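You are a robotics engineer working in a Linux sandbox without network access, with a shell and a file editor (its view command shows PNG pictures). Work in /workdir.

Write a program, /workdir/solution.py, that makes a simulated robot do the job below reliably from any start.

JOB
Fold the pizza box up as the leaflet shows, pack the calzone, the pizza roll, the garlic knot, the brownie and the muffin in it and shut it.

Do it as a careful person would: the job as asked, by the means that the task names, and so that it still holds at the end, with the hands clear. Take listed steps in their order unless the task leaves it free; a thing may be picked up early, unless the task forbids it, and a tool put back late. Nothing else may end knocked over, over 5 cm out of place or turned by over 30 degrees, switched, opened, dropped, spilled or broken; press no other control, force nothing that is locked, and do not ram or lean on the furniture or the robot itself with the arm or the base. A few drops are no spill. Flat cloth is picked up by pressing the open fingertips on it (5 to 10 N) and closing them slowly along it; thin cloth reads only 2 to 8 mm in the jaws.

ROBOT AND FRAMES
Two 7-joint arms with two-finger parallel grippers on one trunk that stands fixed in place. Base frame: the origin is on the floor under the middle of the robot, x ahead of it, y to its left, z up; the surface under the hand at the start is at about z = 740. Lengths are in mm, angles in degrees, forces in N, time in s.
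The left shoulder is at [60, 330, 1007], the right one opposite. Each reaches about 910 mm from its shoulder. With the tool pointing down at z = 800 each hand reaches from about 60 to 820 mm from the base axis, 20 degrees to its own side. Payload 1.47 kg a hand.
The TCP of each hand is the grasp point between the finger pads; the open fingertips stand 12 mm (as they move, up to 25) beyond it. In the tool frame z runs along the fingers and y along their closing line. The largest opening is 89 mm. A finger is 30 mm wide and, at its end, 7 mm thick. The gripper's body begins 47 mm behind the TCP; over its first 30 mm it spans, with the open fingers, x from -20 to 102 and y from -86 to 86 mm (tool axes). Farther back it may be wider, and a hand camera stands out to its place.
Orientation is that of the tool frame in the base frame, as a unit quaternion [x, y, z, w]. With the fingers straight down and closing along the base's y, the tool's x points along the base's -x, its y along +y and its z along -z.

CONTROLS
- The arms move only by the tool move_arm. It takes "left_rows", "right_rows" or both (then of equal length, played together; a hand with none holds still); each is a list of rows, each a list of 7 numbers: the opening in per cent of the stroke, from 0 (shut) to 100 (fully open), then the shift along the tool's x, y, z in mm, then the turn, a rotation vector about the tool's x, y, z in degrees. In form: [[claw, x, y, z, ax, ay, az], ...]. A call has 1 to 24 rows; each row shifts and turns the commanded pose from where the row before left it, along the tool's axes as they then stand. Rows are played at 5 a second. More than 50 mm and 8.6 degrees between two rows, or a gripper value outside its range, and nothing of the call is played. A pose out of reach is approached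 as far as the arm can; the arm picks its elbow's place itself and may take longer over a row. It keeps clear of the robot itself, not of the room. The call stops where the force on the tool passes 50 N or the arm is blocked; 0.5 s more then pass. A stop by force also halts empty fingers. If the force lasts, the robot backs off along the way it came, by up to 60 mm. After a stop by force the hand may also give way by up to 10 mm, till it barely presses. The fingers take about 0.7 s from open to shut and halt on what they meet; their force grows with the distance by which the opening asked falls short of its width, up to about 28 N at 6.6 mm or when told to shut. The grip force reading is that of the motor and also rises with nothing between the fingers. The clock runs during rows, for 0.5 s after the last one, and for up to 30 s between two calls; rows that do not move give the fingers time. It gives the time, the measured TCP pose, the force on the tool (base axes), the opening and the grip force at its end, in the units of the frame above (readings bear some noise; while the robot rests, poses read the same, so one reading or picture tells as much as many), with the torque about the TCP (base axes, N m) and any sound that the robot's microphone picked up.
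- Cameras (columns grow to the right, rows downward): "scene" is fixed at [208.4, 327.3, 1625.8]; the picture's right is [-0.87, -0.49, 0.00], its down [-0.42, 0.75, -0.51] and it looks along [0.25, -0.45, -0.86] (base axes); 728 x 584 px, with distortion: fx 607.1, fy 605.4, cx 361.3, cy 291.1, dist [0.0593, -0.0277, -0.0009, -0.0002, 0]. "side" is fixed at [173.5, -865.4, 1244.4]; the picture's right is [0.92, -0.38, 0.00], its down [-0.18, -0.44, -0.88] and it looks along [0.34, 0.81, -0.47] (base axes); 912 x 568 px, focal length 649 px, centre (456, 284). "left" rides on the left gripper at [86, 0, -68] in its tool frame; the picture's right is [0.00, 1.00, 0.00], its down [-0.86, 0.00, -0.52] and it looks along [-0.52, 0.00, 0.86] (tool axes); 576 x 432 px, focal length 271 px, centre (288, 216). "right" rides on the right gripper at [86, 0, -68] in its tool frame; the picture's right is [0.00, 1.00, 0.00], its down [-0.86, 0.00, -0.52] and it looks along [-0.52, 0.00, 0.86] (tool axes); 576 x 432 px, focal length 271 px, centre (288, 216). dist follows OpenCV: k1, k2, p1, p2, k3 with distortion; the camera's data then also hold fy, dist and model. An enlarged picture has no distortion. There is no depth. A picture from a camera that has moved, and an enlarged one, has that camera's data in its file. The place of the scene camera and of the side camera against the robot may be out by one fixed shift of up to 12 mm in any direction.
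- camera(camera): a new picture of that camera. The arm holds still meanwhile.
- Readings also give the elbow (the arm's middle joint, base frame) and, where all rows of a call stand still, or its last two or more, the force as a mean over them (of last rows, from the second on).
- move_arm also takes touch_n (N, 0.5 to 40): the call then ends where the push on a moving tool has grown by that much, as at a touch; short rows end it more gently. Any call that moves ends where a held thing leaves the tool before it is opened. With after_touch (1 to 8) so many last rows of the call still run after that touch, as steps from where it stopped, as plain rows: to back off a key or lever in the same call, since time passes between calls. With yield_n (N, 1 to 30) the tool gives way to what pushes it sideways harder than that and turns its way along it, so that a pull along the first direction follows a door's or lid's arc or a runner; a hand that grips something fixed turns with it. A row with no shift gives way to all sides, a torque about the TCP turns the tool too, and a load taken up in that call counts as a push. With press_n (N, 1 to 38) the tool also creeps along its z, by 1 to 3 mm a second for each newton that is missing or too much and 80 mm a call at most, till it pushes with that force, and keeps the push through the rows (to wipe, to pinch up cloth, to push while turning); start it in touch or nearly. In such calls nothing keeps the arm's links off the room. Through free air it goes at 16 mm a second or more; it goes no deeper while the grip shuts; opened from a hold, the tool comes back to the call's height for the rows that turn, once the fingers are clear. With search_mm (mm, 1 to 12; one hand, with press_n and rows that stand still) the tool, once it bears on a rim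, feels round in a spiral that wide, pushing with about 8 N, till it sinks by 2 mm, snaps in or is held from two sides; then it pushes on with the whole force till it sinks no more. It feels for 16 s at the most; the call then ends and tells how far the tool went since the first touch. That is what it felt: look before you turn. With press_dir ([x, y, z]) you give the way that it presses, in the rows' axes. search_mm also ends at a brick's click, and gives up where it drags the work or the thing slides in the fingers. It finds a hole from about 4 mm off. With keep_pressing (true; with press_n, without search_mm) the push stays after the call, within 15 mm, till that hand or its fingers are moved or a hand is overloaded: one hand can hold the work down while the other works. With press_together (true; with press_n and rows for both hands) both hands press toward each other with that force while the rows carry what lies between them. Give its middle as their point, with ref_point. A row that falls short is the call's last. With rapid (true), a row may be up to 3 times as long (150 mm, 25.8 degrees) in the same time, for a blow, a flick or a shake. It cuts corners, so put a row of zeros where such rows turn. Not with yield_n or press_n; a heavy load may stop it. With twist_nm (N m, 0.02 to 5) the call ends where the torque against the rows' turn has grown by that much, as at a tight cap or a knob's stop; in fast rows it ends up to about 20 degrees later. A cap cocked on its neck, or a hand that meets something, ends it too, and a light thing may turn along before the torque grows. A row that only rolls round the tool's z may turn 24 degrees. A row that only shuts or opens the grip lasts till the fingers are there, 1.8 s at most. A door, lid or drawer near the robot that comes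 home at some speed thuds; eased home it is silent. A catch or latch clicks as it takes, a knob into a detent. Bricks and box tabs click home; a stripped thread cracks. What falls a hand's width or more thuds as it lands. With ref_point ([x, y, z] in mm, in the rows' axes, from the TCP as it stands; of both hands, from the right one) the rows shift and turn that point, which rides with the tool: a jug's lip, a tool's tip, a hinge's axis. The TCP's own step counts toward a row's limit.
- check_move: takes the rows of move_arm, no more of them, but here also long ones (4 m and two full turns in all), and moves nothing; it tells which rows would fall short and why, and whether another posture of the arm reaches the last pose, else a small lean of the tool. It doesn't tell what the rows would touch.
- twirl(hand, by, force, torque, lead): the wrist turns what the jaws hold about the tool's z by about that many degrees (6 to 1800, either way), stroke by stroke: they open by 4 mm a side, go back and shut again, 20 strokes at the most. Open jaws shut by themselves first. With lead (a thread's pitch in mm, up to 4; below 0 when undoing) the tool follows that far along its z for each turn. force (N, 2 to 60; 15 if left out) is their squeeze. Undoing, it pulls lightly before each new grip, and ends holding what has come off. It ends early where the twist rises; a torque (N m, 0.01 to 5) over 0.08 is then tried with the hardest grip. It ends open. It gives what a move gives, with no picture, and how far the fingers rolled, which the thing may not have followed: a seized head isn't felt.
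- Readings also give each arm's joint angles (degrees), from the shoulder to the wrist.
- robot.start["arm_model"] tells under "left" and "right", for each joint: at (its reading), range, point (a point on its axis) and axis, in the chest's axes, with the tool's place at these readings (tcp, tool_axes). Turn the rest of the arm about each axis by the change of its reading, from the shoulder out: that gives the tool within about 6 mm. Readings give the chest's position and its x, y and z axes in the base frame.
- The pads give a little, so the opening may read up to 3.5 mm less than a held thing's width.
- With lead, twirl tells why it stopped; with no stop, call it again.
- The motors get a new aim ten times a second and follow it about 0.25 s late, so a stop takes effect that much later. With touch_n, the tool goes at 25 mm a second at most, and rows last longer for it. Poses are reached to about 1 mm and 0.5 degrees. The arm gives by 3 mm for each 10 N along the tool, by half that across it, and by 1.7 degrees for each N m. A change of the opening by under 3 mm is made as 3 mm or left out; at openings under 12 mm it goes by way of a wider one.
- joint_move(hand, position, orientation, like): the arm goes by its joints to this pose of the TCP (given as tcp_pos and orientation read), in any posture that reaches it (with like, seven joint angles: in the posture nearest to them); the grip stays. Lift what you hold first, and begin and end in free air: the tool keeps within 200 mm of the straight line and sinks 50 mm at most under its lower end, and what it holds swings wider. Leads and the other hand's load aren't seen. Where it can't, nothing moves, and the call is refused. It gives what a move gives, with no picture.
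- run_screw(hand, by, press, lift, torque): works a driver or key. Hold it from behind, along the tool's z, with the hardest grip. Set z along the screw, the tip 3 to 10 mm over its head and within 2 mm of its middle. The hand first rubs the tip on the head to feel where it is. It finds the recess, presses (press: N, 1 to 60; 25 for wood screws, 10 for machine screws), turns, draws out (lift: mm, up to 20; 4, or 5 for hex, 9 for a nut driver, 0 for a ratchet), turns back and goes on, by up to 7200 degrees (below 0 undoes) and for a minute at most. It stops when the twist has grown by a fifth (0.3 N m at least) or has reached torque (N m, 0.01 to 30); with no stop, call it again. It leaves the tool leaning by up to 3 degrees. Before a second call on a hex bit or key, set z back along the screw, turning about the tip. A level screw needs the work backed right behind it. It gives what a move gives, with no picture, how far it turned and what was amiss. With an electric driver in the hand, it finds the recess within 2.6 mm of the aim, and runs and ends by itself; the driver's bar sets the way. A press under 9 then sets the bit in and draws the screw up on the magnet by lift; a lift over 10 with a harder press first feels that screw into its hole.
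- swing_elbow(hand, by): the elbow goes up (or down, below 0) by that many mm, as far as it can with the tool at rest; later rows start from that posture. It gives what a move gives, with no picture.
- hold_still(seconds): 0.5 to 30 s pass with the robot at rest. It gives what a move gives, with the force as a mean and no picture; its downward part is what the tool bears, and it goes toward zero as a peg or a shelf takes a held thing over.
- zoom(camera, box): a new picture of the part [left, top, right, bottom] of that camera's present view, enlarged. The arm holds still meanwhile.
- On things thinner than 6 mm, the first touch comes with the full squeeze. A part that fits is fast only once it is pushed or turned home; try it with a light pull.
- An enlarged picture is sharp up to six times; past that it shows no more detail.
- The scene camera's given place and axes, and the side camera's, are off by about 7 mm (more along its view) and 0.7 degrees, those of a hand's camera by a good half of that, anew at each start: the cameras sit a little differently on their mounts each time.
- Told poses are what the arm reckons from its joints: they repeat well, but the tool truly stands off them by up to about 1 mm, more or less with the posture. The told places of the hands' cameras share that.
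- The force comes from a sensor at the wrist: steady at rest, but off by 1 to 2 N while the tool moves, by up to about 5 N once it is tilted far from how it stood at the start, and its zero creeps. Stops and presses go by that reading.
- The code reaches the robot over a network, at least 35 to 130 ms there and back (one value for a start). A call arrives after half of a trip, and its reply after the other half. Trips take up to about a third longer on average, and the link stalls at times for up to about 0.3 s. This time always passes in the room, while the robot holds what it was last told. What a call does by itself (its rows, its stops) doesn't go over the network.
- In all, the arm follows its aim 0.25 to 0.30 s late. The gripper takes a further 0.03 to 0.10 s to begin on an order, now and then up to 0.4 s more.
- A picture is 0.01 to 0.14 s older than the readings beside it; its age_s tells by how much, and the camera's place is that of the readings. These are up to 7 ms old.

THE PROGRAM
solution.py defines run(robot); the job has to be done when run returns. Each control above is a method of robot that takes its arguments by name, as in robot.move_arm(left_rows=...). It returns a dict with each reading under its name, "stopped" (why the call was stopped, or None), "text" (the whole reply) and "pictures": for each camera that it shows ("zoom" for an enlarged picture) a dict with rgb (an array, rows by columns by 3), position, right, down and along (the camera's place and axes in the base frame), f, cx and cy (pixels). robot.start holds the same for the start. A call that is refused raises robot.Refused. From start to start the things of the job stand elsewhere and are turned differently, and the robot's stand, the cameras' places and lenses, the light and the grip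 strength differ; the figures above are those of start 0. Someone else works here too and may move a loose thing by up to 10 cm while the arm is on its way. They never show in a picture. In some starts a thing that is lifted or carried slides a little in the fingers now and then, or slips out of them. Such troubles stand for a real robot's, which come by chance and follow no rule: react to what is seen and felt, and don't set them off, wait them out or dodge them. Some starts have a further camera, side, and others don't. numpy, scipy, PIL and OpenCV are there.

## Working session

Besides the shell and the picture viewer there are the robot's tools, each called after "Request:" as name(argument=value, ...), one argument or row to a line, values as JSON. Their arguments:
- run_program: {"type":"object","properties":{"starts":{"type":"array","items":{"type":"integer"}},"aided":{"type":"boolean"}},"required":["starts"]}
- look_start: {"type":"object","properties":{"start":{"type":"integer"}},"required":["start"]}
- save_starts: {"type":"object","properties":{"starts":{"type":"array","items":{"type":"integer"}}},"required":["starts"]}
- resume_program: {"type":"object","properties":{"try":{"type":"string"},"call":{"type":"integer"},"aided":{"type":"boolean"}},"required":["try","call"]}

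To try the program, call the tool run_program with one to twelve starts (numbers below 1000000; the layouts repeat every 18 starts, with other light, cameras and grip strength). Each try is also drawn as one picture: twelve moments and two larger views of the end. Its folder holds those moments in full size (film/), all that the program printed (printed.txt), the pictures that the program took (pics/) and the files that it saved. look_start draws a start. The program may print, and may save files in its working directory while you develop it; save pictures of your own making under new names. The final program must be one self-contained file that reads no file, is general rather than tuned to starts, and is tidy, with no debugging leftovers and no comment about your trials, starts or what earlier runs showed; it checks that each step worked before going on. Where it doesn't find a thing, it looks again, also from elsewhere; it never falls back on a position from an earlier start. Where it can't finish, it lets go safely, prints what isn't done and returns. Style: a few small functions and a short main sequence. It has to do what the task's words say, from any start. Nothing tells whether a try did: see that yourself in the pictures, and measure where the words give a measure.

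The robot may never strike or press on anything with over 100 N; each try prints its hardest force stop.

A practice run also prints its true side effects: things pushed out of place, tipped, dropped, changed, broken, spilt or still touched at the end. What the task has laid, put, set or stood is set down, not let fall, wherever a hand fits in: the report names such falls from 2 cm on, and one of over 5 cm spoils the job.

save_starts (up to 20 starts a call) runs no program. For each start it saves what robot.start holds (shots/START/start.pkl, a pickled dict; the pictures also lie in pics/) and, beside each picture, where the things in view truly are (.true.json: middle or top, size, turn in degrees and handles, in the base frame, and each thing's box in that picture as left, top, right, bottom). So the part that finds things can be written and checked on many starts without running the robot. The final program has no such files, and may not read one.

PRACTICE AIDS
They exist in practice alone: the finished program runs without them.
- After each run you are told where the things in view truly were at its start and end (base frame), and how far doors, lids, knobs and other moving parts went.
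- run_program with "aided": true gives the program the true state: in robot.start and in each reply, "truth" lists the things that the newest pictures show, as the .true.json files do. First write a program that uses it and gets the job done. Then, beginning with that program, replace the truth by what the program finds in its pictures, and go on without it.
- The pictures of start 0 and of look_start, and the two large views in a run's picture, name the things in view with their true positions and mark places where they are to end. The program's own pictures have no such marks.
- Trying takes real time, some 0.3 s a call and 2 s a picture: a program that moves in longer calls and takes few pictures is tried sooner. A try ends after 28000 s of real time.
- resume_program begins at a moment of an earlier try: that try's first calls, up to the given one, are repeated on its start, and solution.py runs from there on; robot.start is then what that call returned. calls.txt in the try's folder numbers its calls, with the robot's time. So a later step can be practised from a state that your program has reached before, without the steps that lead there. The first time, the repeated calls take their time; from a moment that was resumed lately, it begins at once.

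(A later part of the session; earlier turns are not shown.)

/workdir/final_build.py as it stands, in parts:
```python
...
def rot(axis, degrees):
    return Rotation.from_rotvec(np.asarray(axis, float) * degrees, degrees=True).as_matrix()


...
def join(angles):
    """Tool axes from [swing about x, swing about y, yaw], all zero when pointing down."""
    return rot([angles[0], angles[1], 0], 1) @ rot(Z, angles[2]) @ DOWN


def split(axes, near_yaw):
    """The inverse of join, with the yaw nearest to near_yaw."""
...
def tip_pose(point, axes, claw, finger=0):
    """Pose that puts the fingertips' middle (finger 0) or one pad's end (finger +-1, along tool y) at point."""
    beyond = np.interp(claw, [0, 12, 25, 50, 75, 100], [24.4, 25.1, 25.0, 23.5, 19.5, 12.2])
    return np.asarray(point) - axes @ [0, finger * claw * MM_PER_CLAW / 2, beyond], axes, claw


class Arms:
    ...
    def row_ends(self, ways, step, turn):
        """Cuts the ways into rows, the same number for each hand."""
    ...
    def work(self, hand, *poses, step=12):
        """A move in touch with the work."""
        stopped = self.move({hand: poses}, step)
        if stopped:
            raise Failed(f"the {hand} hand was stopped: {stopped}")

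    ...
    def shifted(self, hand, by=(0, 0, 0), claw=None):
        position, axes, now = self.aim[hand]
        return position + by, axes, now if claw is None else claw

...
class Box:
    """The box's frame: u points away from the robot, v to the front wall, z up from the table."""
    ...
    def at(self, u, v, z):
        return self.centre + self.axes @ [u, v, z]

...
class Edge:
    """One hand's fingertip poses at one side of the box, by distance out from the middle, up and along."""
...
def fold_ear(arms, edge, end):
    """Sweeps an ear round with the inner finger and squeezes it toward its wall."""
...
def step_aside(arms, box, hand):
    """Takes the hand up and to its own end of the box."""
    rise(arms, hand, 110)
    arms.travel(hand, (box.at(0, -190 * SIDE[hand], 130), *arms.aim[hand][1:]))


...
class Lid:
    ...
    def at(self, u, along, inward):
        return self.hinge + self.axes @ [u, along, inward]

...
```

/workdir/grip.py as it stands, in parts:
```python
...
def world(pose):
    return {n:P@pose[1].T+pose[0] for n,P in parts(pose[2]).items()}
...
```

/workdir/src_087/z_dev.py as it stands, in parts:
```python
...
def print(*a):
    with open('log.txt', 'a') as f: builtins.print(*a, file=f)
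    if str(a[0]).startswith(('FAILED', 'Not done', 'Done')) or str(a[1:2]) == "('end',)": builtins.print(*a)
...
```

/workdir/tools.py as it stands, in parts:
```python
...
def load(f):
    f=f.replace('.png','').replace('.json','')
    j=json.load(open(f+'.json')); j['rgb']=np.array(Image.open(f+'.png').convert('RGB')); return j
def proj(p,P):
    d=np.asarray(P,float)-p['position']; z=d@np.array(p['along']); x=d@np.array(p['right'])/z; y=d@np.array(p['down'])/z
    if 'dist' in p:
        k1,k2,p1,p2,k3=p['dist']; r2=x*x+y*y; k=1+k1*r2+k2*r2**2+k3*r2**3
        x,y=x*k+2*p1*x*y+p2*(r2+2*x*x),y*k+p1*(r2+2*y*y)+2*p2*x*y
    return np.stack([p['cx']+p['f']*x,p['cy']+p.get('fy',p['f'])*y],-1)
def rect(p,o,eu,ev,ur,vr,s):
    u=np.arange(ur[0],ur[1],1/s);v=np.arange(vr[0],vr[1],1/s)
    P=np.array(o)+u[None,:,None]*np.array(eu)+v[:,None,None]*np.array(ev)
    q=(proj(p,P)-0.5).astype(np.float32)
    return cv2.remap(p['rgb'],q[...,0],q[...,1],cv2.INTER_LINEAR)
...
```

View /workdir/v/leaf201.png

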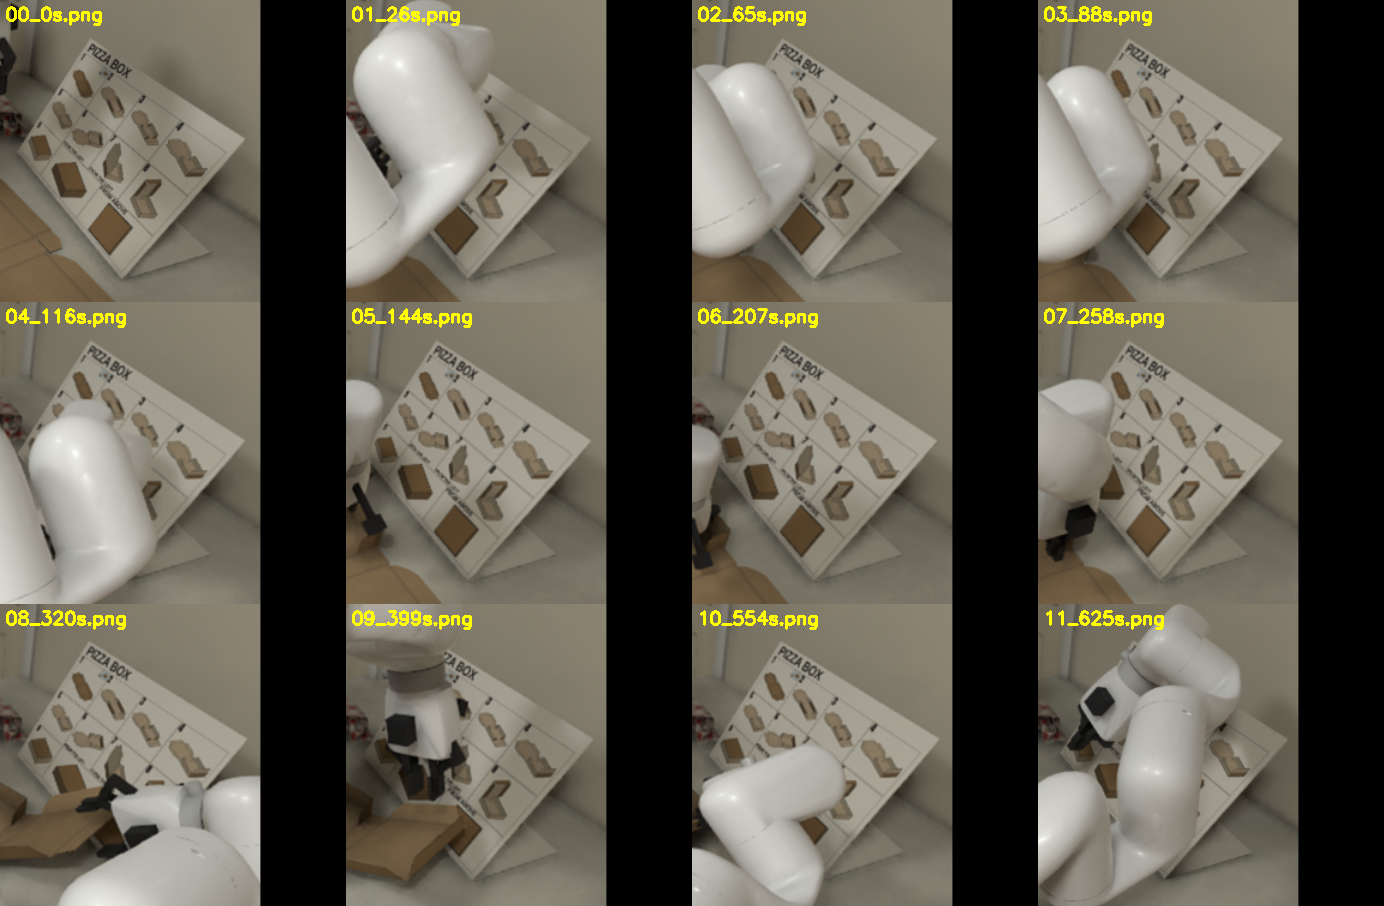

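```bash
cd /workdir && cat > leaf.py <<'EOF'
import cv2,glob,numpy as np,sys
for d in sorted(glob.glob(f'runs/{sys.argv[1]}_start*')):
    fs=sorted(glob.glob(d+'/film/*.png'))
    ims=[cv2.cvtColor(cv2.imread(f),cv2.COLOR_BGR2GRAY).astype(np.float32) for f in fs]
    ref=ims[0]
    h,w=ref.shape
    mask=np.zeros((h,w),np.uint8); mask[int(h*.15):int(h*.7),int(w*.62):int(w*.88)]=255
    pts=cv2.goodFeaturesToTrack(ref,150,0.03,4,mask=mask)
    out=[]
    for f,im in zip(fs[1:],ims[1:]):
        n=lambda a:np.clip(128+(a-cv2.GaussianBlur(a,(0,0),4))*3,0,255).astype(np.uint8)
        p,st,err=cv2.calcOpticalFlowPyrLK(n(ref),n(im),pts,None,winSize=(15,15),maxLevel=2)
        good=(st[:,0]==1)&(err[:,0]<9)
        dd=(p-pts)[good,0]
        out.append(f"{f.split('_')[-1][:-4]}:"+('%.1f,%.1f'%tuple(np.median(dd,0)) if len(dd)>3 else '?'))
    print(d[-3:],' '.join(out))
EOF
python3 leaf.py 087; python3 leaf.py 085
```

```text
192 26s:-0.0,-0.0 63s:0.0,0.0 85s:0.0,-0.0 113s:0.0,0.0 140s:0.0,0.0 202s:0.0,0.0 254s:0.0,0.0 314s:0.0,-0.0 391s:0.0,0.0 549s:0.0,0.0 637s:2.8,-0.2
193 28s:-0.0,0.0 67s:0.0,-0.0 89s:-0.0,0.1 112s:-0.0,0.0 139s:-0.0,0.0 196s:-0.0,0.0 247s:-0.0,0.0 315s:-0.0,0.0 397s:-0.0,0.0 549s:-0.0,0.0 633s:5.1,-1.0
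194 26s:0.0,0.0 53s:0.0,0.0 90s:-0.0,0.0 116s:0.0,0.0 146s:-0.0,0.0 183s:-0.0,-0.0 234s:-0.0,0.0 293s:0.0,0.0 413s:0.0,0.0 510s:0.0,0.0 621s:?
195 25s:-0.0,-0.0 64s:-0.0,0.0 85s:-0.0,-0.0 110s:-0.0,0.0 136s:-0.0,0.0 192s:-0.0,-0.0 243s:-0.0,-0.0 309s:-0.0,0.0 390s:-0.0,0.0 537s:-0.0,0.0 620s:?
196 23s:-0.0,0.1 55s:0.1,-0.0 80s:? 107s:0.0,0.0 133s:? 179s:-0.0,0.1 230s:? 291s:-0.1,0.1 367s:? 479s:? 595s:0.0,-0.0
197 26s:-0.0,0.0 66s:-0.0,0.0 88s:-0.0,0.0 113s:-0.0,0.0 166s:-0.0,0.0 209s:-0.0,0.0 294s:-0.0,0.0 366s:-0.0,0.0 459s:-0.0,0.0 636s:-0.0,0.0 688s:3.0,0.2
198 29s:-0.1,-0.1 61s:0.1,0.3 84s:-0.1,0.1 108s:0.0,-0.1 137s:? 186s:0.0,-0.1 240s:0.0,-0.1 297s:? 373s:? 491s:0.0,-0.1 607s:-0.0,-0.0
199 24s:-0.1,-0.0 63s:0.0,0.0 86s:0.0,0.0 114s:0.0,0.0 143s:-0.0,0.0 205s:-0.0,0.0 255s:0.0,0.0 317s:0.0,-0.0 395s:-0.0,0.0 551s:? 615s:0.0,0.0
200 25s:-0.0,0.0 64s:-0.0,-0.0 87s:-0.0,-0.0 113s:-0.0,0.0 140s:-0.0,0.0 201s:-0.0,-0.0 250s:-0.0,-0.0 315s:-0.0,0.0 398s:-0.0,0.0 549s:-0.0,0.0 635s:0.0,0.0
201 26s:-0.0,-0.0 65s:-0.0,-0.0 88s:-0.0,-0.0 116s:-0.0,-0.0 144s:-0.0,-0.0 207s:-0.0,-0.0 258s:-0.0,-0.0 320s:1.1,-1.9 399s:2.0,-2.4 554s:1.1,-2.0 625s:3.8,-3.2
202 25s:-0.0,0.0 66s:0.0,0.0 89s:0.0,0.0 113s:0.0,0.0 140s:0.0,0.0 201s:0.0,0.0 255s:0.0,0.1 322s:-0.0,0.0 405s:-0.0,0.1 575s:-0.0,0.0 640s:1.9,-0.4
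203 28s:-0.0,0.0 65s:-0.0,-0.0 86s:-0.0,0.0 109s:-0.0,0.0 137s:-0.0,0.0 192s:-0.0,0.0 246s:-0.0,0.0 306s:0.0,-0.0 384s:0.0,0.0 532s:0.0,0.0 595s:3.1,-0.7
180 26s:0.1,-0.1 67s:? 90s:? 114s:? 144s:0.3,-0.2 201s:0.3,-0.1 259s:? 321s:? 402s:0.2,-0.1 560s:0.2,-0.1 629s:0.0,-0.0
181 30s:-0.0,-0.0 63s:-0.0,-0.0 88s:-0.0,0.0 118s:-0.0,0.0 150s:-0.0,0.0 199s:-0.0,0.0 251s:-0.0,0.0 317s:-0.0,-0.0 401s:-0.0,-0.0 525s:-0.0,-0.0 638s:0.0,0.0
182 25s:-0.0,0.0 58s:-0.0,0.0 84s:-0.0,0.0 111s:-0.0,0.0 144s:-0.0,-0.0 192s:-0.0,-0.0 249s:0.0,0.0 309s:0.0,0.0 388s:-0.0,0.0 510s:-0.0,0.0 620s:0.0,0.0
183 25s:? 64s:? 87s:? 114s:? 160s:? 204s:? 284s:? 349s:0.1,-0.1 441s:0.1,-0.1 610s:? 664s:?
184 27s:0.0,0.0 66s:-0.0,0.0 88s:0.0,0.0 112s:-0.0,0.0 139s:-0.0,0.0 196s:0.0,0.0 253s:-0.0,0.0 314s:-0.0,0.0 398s:-0.0,0.0 548s:-0.0,0.0 610s:?
185 26s:-0.0,0.0 66s:0.0,-0.0 88s:0.0,-0.0 115s:-0.0,0.0 165s:0.0,0.0 211s:0.0,0.0 293s:? 361s:-0.0,0.0 452s:0.0,0.0 627s:-0.0,0.0 667s:?
186 28s:0.0,0.0 68s:0.0,-0.0 92s:0.0,0.0 120s:? 149s:0.0,0.0 214s:0.1,-0.0 271s:0.0,0.0 338s:0.0,-0.0 423s:0.0,0.0 591s:0.0,0.1 656s:0.0,-0.0
187 29s:0.0,-0.0 55s:0.0,0.0 85s:0.0,0.0 112s:0.0,0.0 148s:0.0,0.0 186s:0.0,0.0 237s:-0.0,-0.0 293s:0.1,-0.0 395s:0.0,-0.0 494s:0.1,-0.1 599s:-0.0,0.1
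188 26s:0.0,-0.1 52s:0.0,-0.1 81s:0.0,-0.1 110s:0.0,-0.1 143s:0.0,-0.1 181s:0.0,-0.1 234s:0.0,-0.1 292s:0.0,-0.1 388s:? 489s:0.1,-0.1 602s:-0.0,-0.0
189 27s:0.0,0.0 49s:-0.0,0.0 91s:-0.0,-0.0 118s:-0.0,-0.0 146s:-0.0,-0.0 183s:0.0,-0.0 234s:0.0,-0.0 293s:0.0,-0.0 418s:-0.0,-0.0 526s:-0.0,-0.0 647s:0.0,-0.0
190 27s:-0.0,-0.0 54s:0.3,-0.1 86s:0.4,-0.1 114s:0.3,-0.2 146s:0.4,-0.1 186s:0.3,-0.1 238s:0.4,-0.1 297s:0.4,-0.1 401s:0.3,-0.1 500s:0.3,-0.1 615s:?
191 26s:-0.1,-0.2 66s:? 91s:? 131s:? 164s:? 234s:0.2,0.0 292s:? 419s:? 522s:? 682s:? 731s:-0.0,-0.0
```

```bash
cd /workdir; cat mk.py; cat src/z_dev.py; ls runs | tail -30; ls runs/087_start201/pics | tail -40
```

```text
#!/usr/bin/env python3
"""mk.py step1,step2 [run-number state-name] [--nopics]: builds a dev solution.py"""
import sys,glob,json
a=[x for x in sys.argv[1:] if not x.startswith('--')]
ALL='find_blank raise_far_wall draw_home raise_near_wall fold_ears raise_front_wall lock_front_wall raise_back_wall fold_far_wing fold_near_wing fold_flap pack tuck_flap guide_wings press_lid'.split()
steps=a[0].split(','); st=None
if '..' in a[0]:
    p,q=a[0].split('..'); steps=ALL[ALL.index(p) if p else 0:ALL.index(q)+1 if q else None]
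if len(a)>1:
    st=[]; name=a[2] if len(a)>2 else steps[0]
    for one in a[1].split(','):
        for d in sorted(glob.glob('runs/%03d_*%s'%(int(one.split(':')[0]),'start'+one.split(':')[1] if ':' in one else ''))):
            f=glob.glob(d+'/**/state_%s.json'%name,recursive=True)
            if f: st.append(json.load(open(f[0]))); print('resume',d[5:],st[-1]['n'])
s=''.join(open(f).read() for f in sorted(glob.glob('src/[a-z]_*.py')) if 'main' not in f)
open('solution.py','w').write(s+'STEPS=%r\nSTATES=%r\nPICS=%r\n'%(steps,st,next((x[7:].split(',') for x in sys.argv if x.startswith('--pics=')),'--nopics' not in sys.argv)))


# DEV harness
import json
np.set_printoptions(precision=1, suppress=True, linewidth=200)
CAMS = {}
import builtins
def print(*a):
    with open('log.txt', 'a') as f: builtins.print(*a, file=f)
    if str(a[0]).startswith(('FAILED', 'Not done', 'Done')) or str(a[1:2]) == "('end',)": builtins.print(*a)
def truth(r, name):
    for t in r.get('truth', []):
        if t['name'] == name: return t
def snap(arms, cam, P, mm=300, tag=''):
    if cam in HANDS: r = arms.robot.zoom(camera=cam, box=[0, 0, 576, 432]); return tell(r, tag)
    if cam not in CAMS: CAMS[cam] = arms.robot.start['pictures'].get(cam) or arms.robot.camera(camera=cam)['pictures'][cam]
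    p = CAMS[cam]; H, W = p['rgb'].shape[:2]; d = np.asarray(P, float) - p['position']; z = d @ np.array(p['along'])
    c = np.array([p['cx'] + p['f'] * (d @ np.array(p['right'])) / z, p['cy'] + p['f'] * (d @ np.array(p['down'])) / z])
    w = min(mm * p['f'] / np.linalg.norm(d) / 2, W / 2); h = w * H / W
    c = np.clip(c, [w, h], [W - w, H - h])
    r = arms.robot.zoom(camera=cam, box=[int(c[0] - w), int(c[1] - h), int(c[0] + w), int(c[1] + h)])
    return tell(r, tag)
def tell(r, tag):
    b = truth(r, 'pizza box')
    sh = lambda n: ''.join(x[0] for x in n[10:].split()) if ' ' in n[10:] else n[10:]
    print('   ', tag, b and (b['centre'], b['yaw'], b['tilt']), ' '.join('%s=%.0f' % (sh(t['name']), t['now']) for t in r.get('truth', []) if 'now' in t and abs(t['now']) > 1.5))
    B = Box(b['centre'], b['yaw'] % 360 - 180) if b else FOR_FAR_WING
    l = next((t for t in r.get('truth', []) if t['name'][10:] == 'lid'), None)
    if l and b:
        c = B.local(l['centre']); a = np.radians(l['now'])
        print('        bw~%.0f lid %.0f' % (np.degrees(np.arctan2(c[2] - 1.5, -(c[1] + 94)) - np.arctan2(89 * np.sin(a), 43 + 89 * np.cos(a))), l['now']))
    LIDLOG and print('       ', ' '.join('%s%s' % (sh(t['name']), np.round(B.local(t['centre'])).astype(int)) for t in r.get('truth', []) if t['name'][10:] in ('lid', 'lid flap', 'back wall', 'left lid wing', 'right lid wing')))
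    return r
LIDLOG = False
STEP = ['']
ELBOW = ()
VIEW = ['side', (0, 0, 20), 400]
def log(arms, tag, edge=None, pic=False, hand=None, box=None):
    h = hand or edge.hand; box = box or edge.box; o = OTHER[h]
    print(tag, 'p', box.local(arms.pose(h)[0]), 'e', box.axes.T @ (arms.pose(h)[0] - arms.aim[h][0]), 'F', box.axes.T @ arms.force(h), 'w', arms.width(h), 'O', box.axes.T @ arms.force(o), *(ELBOW and ('Rel', arms.now['right_elbow'])))
    if pic and (PICS is True or PICS and STEP[0] in PICS): snap(arms, VIEW[0], box.at(*VIEW[1]), VIEW[2])
def note(eye, tag, pose, share, mount=''):
    b = truth(eye.arms.now, 'pizza box')
    print('   ', tag, pose, 'share %.2f' % share, mount, b and ('err', pose - np.r_[b['centre'][:2], b['yaw'] % 360 - 180]))
def note_foods(eye, seen, foods, view, middle, span, level):
    out = []
    for f in foods:
        t = truth(eye.arms.now, f.name); s = seen.get(f.name)
        if s: out.append('%s %.2f %s%s' % (f.name[-4:], s.score, np.round(s.place - t['centre'][:2]) if t else ('at', s.place), ' %d' % ((s.yaw - t['yaw'] + 45) % 90 - 45) if t and f.shape is not ROUND else ''))
        elif t: out.append(f.name[-4:] + ' --')
    print('    foods', eye.arms.robot.n, ' | '.join(out))
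    keep('foods', eye, view, foods=[f.name for f in foods], middle=middle, span=span, level=level)
def keep(tag, eye, view, **more):
    import pickle
    pickle.dump(dict(picture=view.picture, mount=eye.mount, grey=eye.grey, box=np.r_[eye.box.centre[:2], eye.box.yaw], truth=eye.arms.now.get('truth', []), **more), open('%s_%03d.pkl' % (tag, eye.arms.robot.n), 'wb'))
class Count:
    def __init__(s, robot, n): s.r = robot; s.n = n; s.start = robot.start; s.Refused = robot.Refused
    def __getattr__(s, k):
        f = getattr(s.r, k)
        def g(**kw):
            s.n += 1; r = f(**kw)
            if r.get('stopped') and 'touch_n' not in kw: print('STOPPED', r['stopped'])
            t = r.get('text', '')
            for l in t.split('\n'):
                if 'out of reach' in l: print('REACH', l[:11], l[l.find('can:') + 4:][:130])
            for w in ('click', 'thud', 'crack', 'tear'):
                if w in t: print('SOUND', [l for l in t.split('\n') if w in l]); break
            return r
        return g
def mark(arms, eye, name):
    st = {'n': arms.robot.n, 't': arms.now['clock'], 'aim': {h: [np.round(a[0], 3).tolist(), np.round(a[1], 6).tolist(), a[2]] for h, a in arms.aim.items()},
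          'mount': list(map(float, eye.mount)), 'grey': list(map(float, eye.grey)), 'box': eye.box and [*map(float, eye.box.centre[:2]), float(eye.box.yaw)]}
    open('state_%s.json' % name, 'w').write(json.dumps(st))
    print('==', name, 'call', arms.robot.n, 't', arms.now['clock'])
def run(robot):
    STATE = STATES and min(STATES, key=lambda s: abs(s.get('t', 0) - robot.start['clock']) * ('t' in s) + sum(np.linalg.norm(np.subtract(s['aim'][h][0], robot.start[h + '_tcp_pos'])) for h in HANDS))
    if STATE: print('state', STATE['n'], STATE['box'])
    arms = Arms(Count(robot, STATE['n'] if STATE else 0)); eye = Eye(arms)
    if STATE:
        arms.aim = {h: (np.array(a[0]), Rotation.from_matrix(a[1]).as_matrix(), a[2]) for h, a in STATE['aim'].items()}
        eye.mount, eye.grey, eye.box = np.array(STATE['mount']), np.array(STATE['grey']), STATE['box'] and Box(STATE['box'], STATE['box'][2])
    for name in STEPS:
        mark(arms, eye, name); STEP[0] = name
        try: globals()[name](arms, eye)
        except Failed as e: print('FAILED', name, e); return
        except Exception:
            import traceback; print('FAILED', name, traceback.format_exc()[-700:]); return
        finally: tell(arms.robot.camera(camera='side' if 'side' in robot.start['pictures'] else 'scene'), 'after')
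    mark(arms, eye, 'end')
083_start27
083_start30
083_start32
083_start36
084_start43
085_start180
085_start181
085_start182
085_start183
085_start184
085_start185
085_start186
085_start187
085_start188
085_start189
085_start190
085_start191
086_start191
087_start192
087_start193
087_start194
087_start195
087_start196
087_start197
087_start198
087_start199
087_start200
087_start201
087_start202
087_start203
228_left.json
228_left.png
231_left.json
231_left.png
233_left.json
233_left.png
245_left.json
245_left.png
248_left.json
248_left.png
250_left.json
250_left.png
262_left.json
262_left.png
266_left.json
266_left.png
268_left.json
268_left.png
271_left.json
271_left.png
273_left.json
273_left.png
276_left.json
276_left.png
278_left.json
278_left.png
290_left.json
290_left.png
294_left.json
294_left.png
296_left.json
296_left.png
299_left.json
299_left.png
301_left.json
301_left.png
313_left.json
313_left.png
315_left.json
315_left.png
```

```bash
cd /workdir; cat grip.py; cat kin.py; cat tools.py; ls shots/4 shots/4/pics
```

```text
import numpy as np, itertools
def boxpts(x,y,z,d=6):
    ax=[np.linspace(a,b,max(2,int(abs(b-a)/d)+1)) for a,b in (x,y,z)]
    P=np.array(list(itertools.product(*ax))); m=np.zeros(len(P),bool)
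    for i,(a,b) in enumerate((x,y,z)): m|=np.isclose(P[:,i],a)|np.isclose(P[:,i],b)
    return P[m]
def parts(claw):
    w=claw*.887/2; t=np.interp(claw,[0,12,25,50,75,100],[24.4,25.1,25,23.5,19.5,12.2]); k=50+36*claw/100
    out={}
    for s,n in ((1,'+'),(-1,'-')):
        f=np.array([1,s,1])
        out['pad'+n]=boxpts((-15,15),(w,w+6),(t-40,t),3)*f
        out['back'+n]=boxpts((-8,8),(w+6,w+13),(t-40,t-9),3)*f
        out['link'+n]=np.concatenate([boxpts((-15,15),(y-14,y),(z,z+1)) for y,z in zip(np.linspace(w+16,k,7),np.linspace(t-38,t-57,7))]+[boxpts((-15,15),(30,k),(t-75,t-57))])*f
    out['body']=boxpts((-35,28),(-52,52),(-200,-47),10)
    out['box']=boxpts((-52,-30),(-20,20),(-140,-80),10)
    out['cam']=np.r_[boxpts((78,110),(-25,25),(-98,-60),10),boxpts((28,78),(-10,10),(-120,-95),10)]
    return out
def world(pose):
    return {n:P@pose[1].T+pose[0] for n,P in parts(pose[2]).items()}
def lowest(pose,box,where):
    r=[]
    for n,P in world(pose).items():
        Q=(P-box.centre)@box.axes; m=where(Q)
        if m.any(): r.append((round(Q[m,2].min()),n))
    return min(r) if r else None
def apart(a,b):
    from scipy.spatial import cKDTree
    A,B=world(a),world(b); r=[]
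    for m,Q in B.items():
        T=cKDTree(Q)
        for n,P in A.items(): r.append((round(T.query(P)[0].min()),n,m))
    return min(r)
import pickle,numpy as np,sys
from scipy.spatial.transform import Rotation as Rot
from scipy.optimize import least_squares
np.set_printoptions(precision=0,suppress=True,linewidth=200)
M=pickle.load(open('/workdir/shots/16/start.pkl','rb'))['arm_model']
def fk(h,q):
    m=M[h]; R=np.eye(3); t=np.array([0,0,1007.]); P=[];A=[]
    for p,a,q0,qi in zip(m['point'],m['axis'],m['at'],q):
        p=np.array(p);a=np.array(a); P.append(R@p+t); A.append(R@a)
        r=Rot.from_rotvec(a*(qi-q0),degrees=True).as_matrix(); t=t+R@(p-r@p); R=R@r
    return R@np.array(m['tcp'])+t, R@np.array(m['tool_axes']).T, P, A
def chain(h,q):
    p,R,P,A=fk(h,q)
    a5=A[4]*np.sign(A[4]@(P[4]-P[3]))
    return np.array([P[1],P[2],P[3],P[4]-a5*342.5,P[4],P[6]-R[:,2]*97,P[6],p-R[:,2]*60])
def dense(c): return np.concatenate([np.linspace(a,b,12) for a,b in zip(c,c[1:])])
def gap(ql,qr,skip=True):
    a=dense(chain('left',ql));b=dense(chain('right',qr)); D=np.linalg.norm(a[:,None]-b[None],axis=2)
    if skip: D[60:,60:]=999
    i,j=np.unravel_index(D.argmin(),D.shape); return round(D.min()),int(i//12),int(j//12)
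def swing(h,q):
    p,R,P,A=fk(h,q); w=P[4]-P[1]; w/=np.linalg.norm(w); e=P[3]-P[1]; up=np.array([0,0,1.])-w*w[2]; up/=np.linalg.norm(up)
    s=np.cross(w,up)*(1 if h=='right' else -1)
    return np.degrees(np.arctan2(e@s,e@up))
def ik(h,p,R,q0,sw=None):
    def f(q):
        a,b,_,_=fk(h,q)
        return np.r_[a-p,Rot.from_matrix(R.T@b).as_rotvec(degrees=True)*5,(swing(h,q)-sw)*0.5 if sw is not None else 0,(q-q0)*0.002]
    r=least_squares(f,q0); return r.x,np.linalg.norm(r.fun[:6])
def margin(h,q):
    r=np.array(M[h]['range']); m=np.minimum(q-r[:,0],r[:,1]-q); return round(m.min()),int(m.argmin()+1)
if __name__=='__main__':
    L=[82.7,56.0,-30.8,66.7,27.8,64.3,141.5]
    for R in ([18.4,21.9,1.7,124.3,-0.9,33.8,111.0],[-38.6,43.2,61.9,120.5,-52.3,49.6,145.5],[-46.2,59.0,74.4,118.7,-67.4,63.2,153.0],[-48.9,71.1,81.6,118.0,-76.6,74.1,156.1]):
        print(gap(L,R),swing('right',R),fk('right',R)[0],swing('left',L))
    print(chain('left',L),chain('right',R))
import json,glob,numpy as np,cv2
from PIL import Image
def load(f):
    f=f.replace('.png','').replace('.json','')
    j=json.load(open(f+'.json')); j['rgb']=np.array(Image.open(f+'.png').convert('RGB')); return j
def proj(p,P):
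    d=np.asarray(P,float)-p['position']; z=d@np.array(p['along']); x=d@np.array(p['right'])/z; y=d@np.array(p['down'])/z
    if 'dist' in p:
        k1,k2,p1,p2,k3=p['dist']; r2=x*x+y*y; k=1+k1*r2+k2*r2**2+k3*r2**3
        x,y=x*k+2*p1*x*y+p2*(r2+2*x*x),y*k+p1*(r2+2*y*y)+2*p2*x*y
    return np.stack([p['cx']+p['f']*x,p['cy']+p.get('fy',p['f'])*y],-1)
def rect(p,o,eu,ev,ur,vr,s):
    u=np.arange(ur[0],ur[1],1/s);v=np.arange(vr[0],vr[1],1/s)
    P=np.array(o)+u[None,:,None]*np.array(eu)+v[:,None,None]*np.array(ev)
    q=(proj(p,P)-0.5).astype(np.float32)
    return cv2.remap(p['rgb'],q[...,0],q[...,1],cv2.INTER_LINEAR)
def grid(im,ur,vr,s,d=10):
    o=im.copy()
    for u in range(int(np.ceil(ur[0]/d))*d,int(ur[1]),d):
        x=int(round((u-ur[0])*s)); cv2.line(o,(x,0),(x,o.shape[0]),(0,255,255) if u%50==0 else (0,120,255),1)
    for v in range(int(np.ceil(vr[0]/d))*d,int(vr[1]),d):
        y=int(round((v-vr[0])*s)); cv2.line(o,(0,y),(o.shape[1],y),(0,255,255) if v%50==0 else (0,120,255),1)
    o=cv2.addWeighted(im,.75,o,.25,0)
    for u in range(int(np.ceil(ur[0]/50))*50,int(ur[1]),50): cv2.putText(o,str(u),(int((u-ur[0])*s)+2,12),0,.4,(255,255,0))
    for v in range(int(np.ceil(vr[0]/50))*50,int(vr[1]),50): cv2.putText(o,str(v),(2,int((v-vr[0])*s)-2),0,.4,(255,255,0))
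    return o
shots/4:
pics
start.pkl

shots/4/pics:
000_left.json
000_left.png
000_left.true.json
000_right.json
000_right.png
000_right.true.json
000_scene.json
000_scene.png
000_scene.true.json
000_side.json
000_side.png
000_side.true.json
```

```bash
cd /workdir && python3 - <<'EOF'
from tools import *
from scipy.spatial.transform import Rotation as R
ims=[]
for cam in ('scene','side'):
    p=load(f'shots/4/pics/000_{cam}.png'); im=cv2.resize(p['rgb'],None,fx=1.5,fy=1.5)
    A=R.from_euler('z',-88,degrees=True).as_matrix(); c=np.array([750,-191,873.])
    C=np.array([[i,j,k] for i in(-1,1) for j in(-1,1) for k in (-1,1)])*[210,96.5,132.5]
    q=proj(p,C@A.T+c)*1.5
    for a in range(8):
        for b in range(a):
            if bin(a^b).count('1')==1: cv2.line(im,tuple(q[a].astype(int)),tuple(q[b].astype(int)),(255,0,0),1)
    x0,y0=np.maximum(q.min(0)-40,0).astype(int); x1,y1=(q.max(0)+40).astype(int)
    im=im[y0:y1,x0:x1]; ims.append(cv2.resize(im,(int(im.shape[1]*600/im.shape[0]),600)))
Image.fromarray(np.hstack(ims)).save('v/a.png')
EOF
```

```text
(no output)
```

View /workdir/v/a.png

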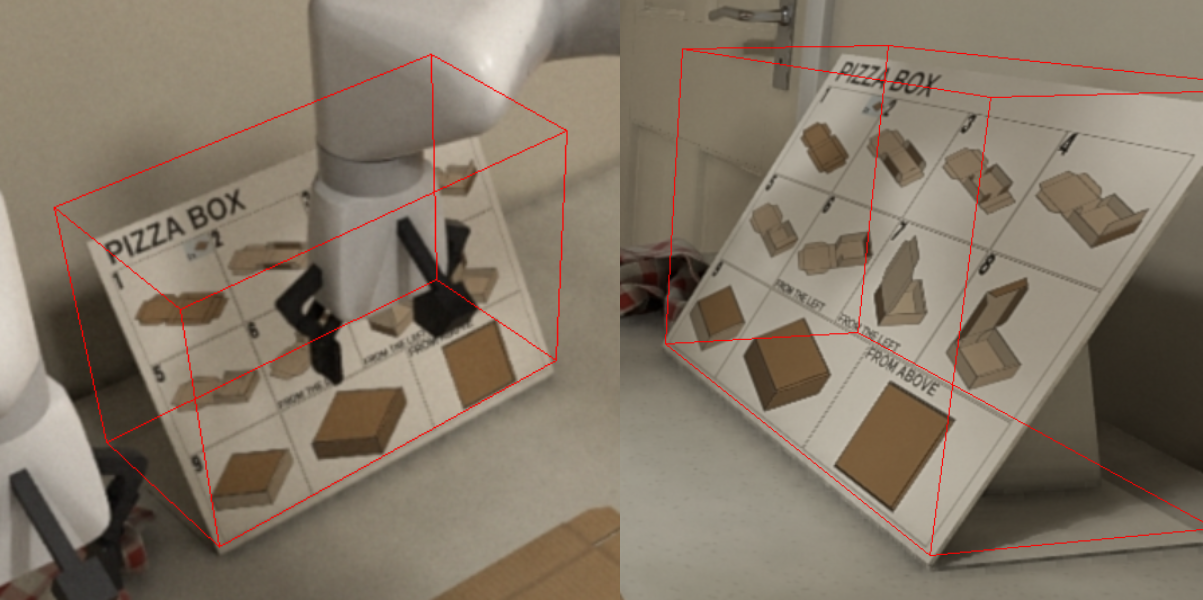

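```bash
cd /workdir && cat > leaffit.py <<'EOF'
from tools import *
from scipy.spatial.transform import Rotation as R
from scipy import optimize
import os,pickle
def face(p,x,y,yaw,s=0.5):
    A=R.from_euler('z',yaw+90,degrees=True).as_matrix()
    o=np.array([x,y,740.])+A@[-96.5,0,0]
    im=rect(p,o,A@[0,-1,0],A@[0.5,0,0.866],(-215,215),(0,310),s).astype(np.float32).mean(2)
    im=np.log(im+5)
    return np.clip(cv2.GaussianBlur(im,(0,0),1.5)-cv2.GaussianBlur(im,(0,0),8),-.2,.2)
T=face(load('shots/4/pics/000_side.png'),750,-191,-88)
res={}
for k in range(18):
    out=[]
    for cam in ('scene','side'):
        f=f'shots/{k}/pics/000_{cam}.png'
        if not os.path.exists(f): continue
        p=load(f)
        c=lambda v:-(face(p,*v)*T).mean()/T.var()
        g=min(((c((x,y,a)),x,y,a) for x in range(700,800,14) for y in range(-260,-150,14) for a in range(-106,-74,5)))
        r=optimize.minimize(c,g[1:],method='Nelder-Mead',options=dict(initial_simplex=np.array(g[1:])+np.r_[[[0,0,0]],np.diag([6,6,2])]))
        out.append((cam,np.round(r.x).tolist(),round(-r.fun,2)))
    print(k,out); res[k]=out
pickle.dump(res,open('v/leaf.pkl','wb'))
EOF
python3 leaffit.py
```

```text
0 [('scene', [770.0, -255.0, -96.0], np.float64(1.01)), ('side', [759.0, -238.0, -97.0], np.float64(0.93))]
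1 [('scene', [768.0, -251.0, -97.0], np.float64(0.89)), ('side', [785.0, -268.0, -98.0], np.float64(0.68))]
2 [('scene', [772.0, -217.0, -93.0], np.float64(0.72)), ('side', [785.0, -205.0, -93.0], np.float64(0.91))]
3 [('scene', [735.0, -195.0, -99.0], np.float64(0.95)), ('side', [721.0, -204.0, -98.0], np.float64(0.57))]
4 [('scene', [742.0, -185.0, -88.0], np.float64(0.65)), ('side', [750.0, -191.0, -88.0], np.float64(1.01))]
5 [('scene', [726.0, -231.0, -95.0], np.float64(0.98)), ('side', [750.0, -287.0, -96.0], np.float64(0.73))]
6 [('scene', [741.0, -190.0, -89.0], np.float64(0.75)), ('side', [714.0, -190.0, -89.0], np.float64(0.9))]
7 [('scene', [736.0, -232.0, -107.0], np.float64(0.95)), ('side', [735.0, -186.0, -104.0], np.float64(0.75))]
8 [('scene', [764.0, -179.0, -90.0], np.float64(0.91)), ('side', [787.0, -150.0, -89.0], np.float64(0.95))]
9 [('scene', [776.0, -192.0, -99.0], np.float64(0.96)), ('side', [699.0, -254.0, -75.0], np.float64(0.13))]
10 [('scene', [729.0, -172.0, -88.0], np.float64(0.95)), ('side', [730.0, -210.0, -89.0], np.float64(0.72))]
11 [('scene', [762.0, -209.0, -86.0], np.float64(0.95)), ('side', [771.0, -188.0, -85.0], np.float64(0.97))]
12 [('scene', [761.0, -208.0, -89.0], np.float64(0.89)), ('side', [740.0, -213.0, -90.0], np.float64(0.99))]
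13 [('scene', [763.0, -198.0, -86.0], np.float64(0.93)), ('side', [737.0, -271.0, -88.0], np.float64(0.77))]
14 [('scene', [731.0, -233.0, -91.0], np.float64(0.53)), ('side', [730.0, -208.0, -91.0], np.float64(0.94))]
15 [('scene', [740.0, -230.0, -86.0], np.float64(0.72)), ('side', [730.0, -217.0, -87.0], np.float64(0.94))]
16 [('scene', [752.0, -209.0, -100.0], np.float64(0.96)), ('side', [750.0, -217.0, -102.0], np.float64(0.84))]
17 [('scene', [781.0, -212.0, -80.0], np.float64(1.01)), ('side', [761.0, -220.0, -80.0], np.float64(1.0))]
```

```bash
cd /workdir && cat > clear.py <<'EOF'
"""clearance of the hands to the leaflet along the planned paths (mock robot)"""
import sys,importlib,numpy as np,grip,inspect
S=importlib.import_module(sys.argv[1] if len(sys.argv)>1 else 'solution')
from scipy.spatial.transform import Rotation
np.set_printoptions(precision=0,suppress=True,linewidth=200)
LEAVES=[(725,-210,-99),(735,-210,-107),(730,-200,-88),(750,-210,-80)]
def extra():
    a=np.radians(np.arange(0,360,20))
    return np.array([[48*np.cos(t),48*np.sin(t),z] for t in a for z in range(-330,-190,20)])
def clear(pose,leaf):
    A=S.rot(S.Z,leaf[2]+90); o=np.array([leaf[0],leaf[1],740.])+A@[-96.5,0,0]
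    B=np.column_stack([A@[0,1,0],A@[0.5,0,0.866],A@[-0.866,0,0.5]])
    r=[]
    W=grip.world(pose); W['wrist']=extra()@pose[1].T+pose[0]
    for n,P in W.items():
        Q=(P-o)@B
        d=np.column_stack([np.maximum(abs(Q[:,0])-210,0),np.maximum(abs(Q[:,1]-153)-153,0)])
        e=np.linalg.norm(d,axis=1)
        r.append((int(np.where(e>0,np.hypot(e,np.maximum(Q[:,2],0)),Q[:,2]).min()),n))
    return min(r)
class Mock(S.Arms):
    def __init__(s):
        s.clicks=0; s.aim={'left':(np.array([430,100,950.]),S.join([0,0,90]),100),'right':(np.array([430,-300,900.]),S.join([0,0,-90]),100)}
        s.now={'left_joint angles':[0]*7}; s.w=4
    def call(s,name,**k): return {}
    def pose(s,h): return s.aim[h][:2]
    def force(s,h): return np.zeros(3)
    def width(s,h): return 9
    def pinch(s,h,what,*p,step=12,within=0): s.work(h,*p,step=step)
    def touch(s,h,by,n=2): s.move({h:[s.shifted(h,by)]}); return False
    def swing_elbow(s,*a): pass
    def jump(s,h,p,a): s.move({h:[(np.array(p,float),a,s.aim[h][2])]})
    def move(s,ways,step=30,turn=8,**o):
        ends=s.row_ends(ways,20,8)
        for h,ps in ends.items():
            s.aim[h]=ps[-1]
            if h=='right':
                c=[min(clear(p,l) for p in ps[1:] or ps) for l in LEAVES]
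                if min(c)[0]<int(sys.argv[2] if len(sys.argv)>2 else 35):
                    f=[f for f in inspect.stack() if f.function not in('move','work','travel','pinch','hover','both','jump','rise','touch')][0]
                    print(f.function,f.lineno,c,'end',clear(ps[-1],LEAVES[0]),ps[-1][0])
class Eye:
    def find_box(s,*a): pass
a=Mock(); e=Eye(); e.box=S.Box(S.HOME,S.HOME_YAW)
b=e.box
a.aim['right']=S.Edge(b,'right',S.X).pose(89,7,0,finger=0)
a.move({'right':[S.Edge(b,'right',S.X).pose(94,10,100,1.5)]})
for out in (S.X,-S.X): S.fold_ear(a,S.Edge(b,'right',out),-1)
S.step_aside(a,b,'right')
a.aim['right']=S.tip_pose(b.at(0,-170,100),b.axes@S.rot(S.X,5)@S.join([0,0,-90]),0)
for st in (S.raise_back_wall,S.fold_far_wing,S.fold_near_wing,S.fold_flap,S.tuck_flap,S.guide_wings): st(a,e)
EOF
python3 clear.py
```

```text
fold_ear 587 [(42, 'link+'), (34, 'link+'), (63, 'link+'), (87, 'link+')] end (42, 'link+') [ 546. -299.  776.]
raise_back_wall 789 [(1, 'cam'), (-10, 'cam'), (34, 'cam'), (72, 'cam')] end (1, 'cam') [ 576. -411.  922.]
raise_back_wall 791 [(-5, 'cam'), (-22, 'cam'), (33, 'cam'), (72, 'cam')] end (0, 'cam') [ 546. -352.  898.]
raise_back_wall 792 [(0, 'cam'), (-15, 'cam'), (35, 'cam'), (75, 'cam')] end (0, 'cam') [ 547. -353.  898.]
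raise_back_wall 793 [(-18, 'cam'), (-33, 'cam'), (18, 'cam'), (56, 'cam')] end (-18, 'cam') [ 547. -354.  852.]
raise_back_wall 795 [(-6, 'cam'), (-20, 'cam'), (28, 'cam'), (64, 'cam')] end (88, 'cam') [ 532. -186.  949.]
fold_flap 830 [(41, 'cam'), (26, 'cam'), (80, 'cam'), (121, 'cam')] end (41, 'cam') [ 526. -388.  898.]
fold_flap 831 [(42, 'cam'), (28, 'cam'), (82, 'cam'), (122, 'cam')] end (42, 'cam') [ 527. -393.  902.]
fold_flap 832 [(45, 'cam'), (30, 'cam'), (77, 'cam'), (101, 'cam')] end (59, 'cam') [ 522. -374.  827.]
guide_wings 995 [(15, 'cam'), (33, 'cam'), (7, 'cam'), (13, 'cam')] end (15, 'cam') [584. -94. 882.]
guide_wings 997 [(32, 'cam'), (49, 'cam'), (24, 'cam'), (30, 'cam')] end (58, 'cam') [534. -91. 882.]
guide_wings 998 [(42, 'cam'), (61, 'cam'), (30, 'cam'), (33, 'cam')] end (42, 'cam') [535. -69. 846.]
guide_wings 998 [(28, 'cam'), (48, 'cam'), (14, 'cam'), (16, 'cam')] end (28, 'cam') [536. -61. 815.]
guide_wings 1003 [(4, 'cam'), (24, 'cam'), (-9, 'cam'), (-6, 'cam')] end (4, 'cam') [564. -62. 815.]
guide_wings 1004 [(-17, 'cam'), (3, 'cam'), (-31, 'cam'), (-27, 'cam')] end (-17, 'cam') [589. -64. 815.]
guide_wings 1005 [(-12, 'cam'), (7, 'cam'), (-23, 'cam'), (-19, 'cam')] end (23, 'cam') [ 584. -164.  915.]
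```

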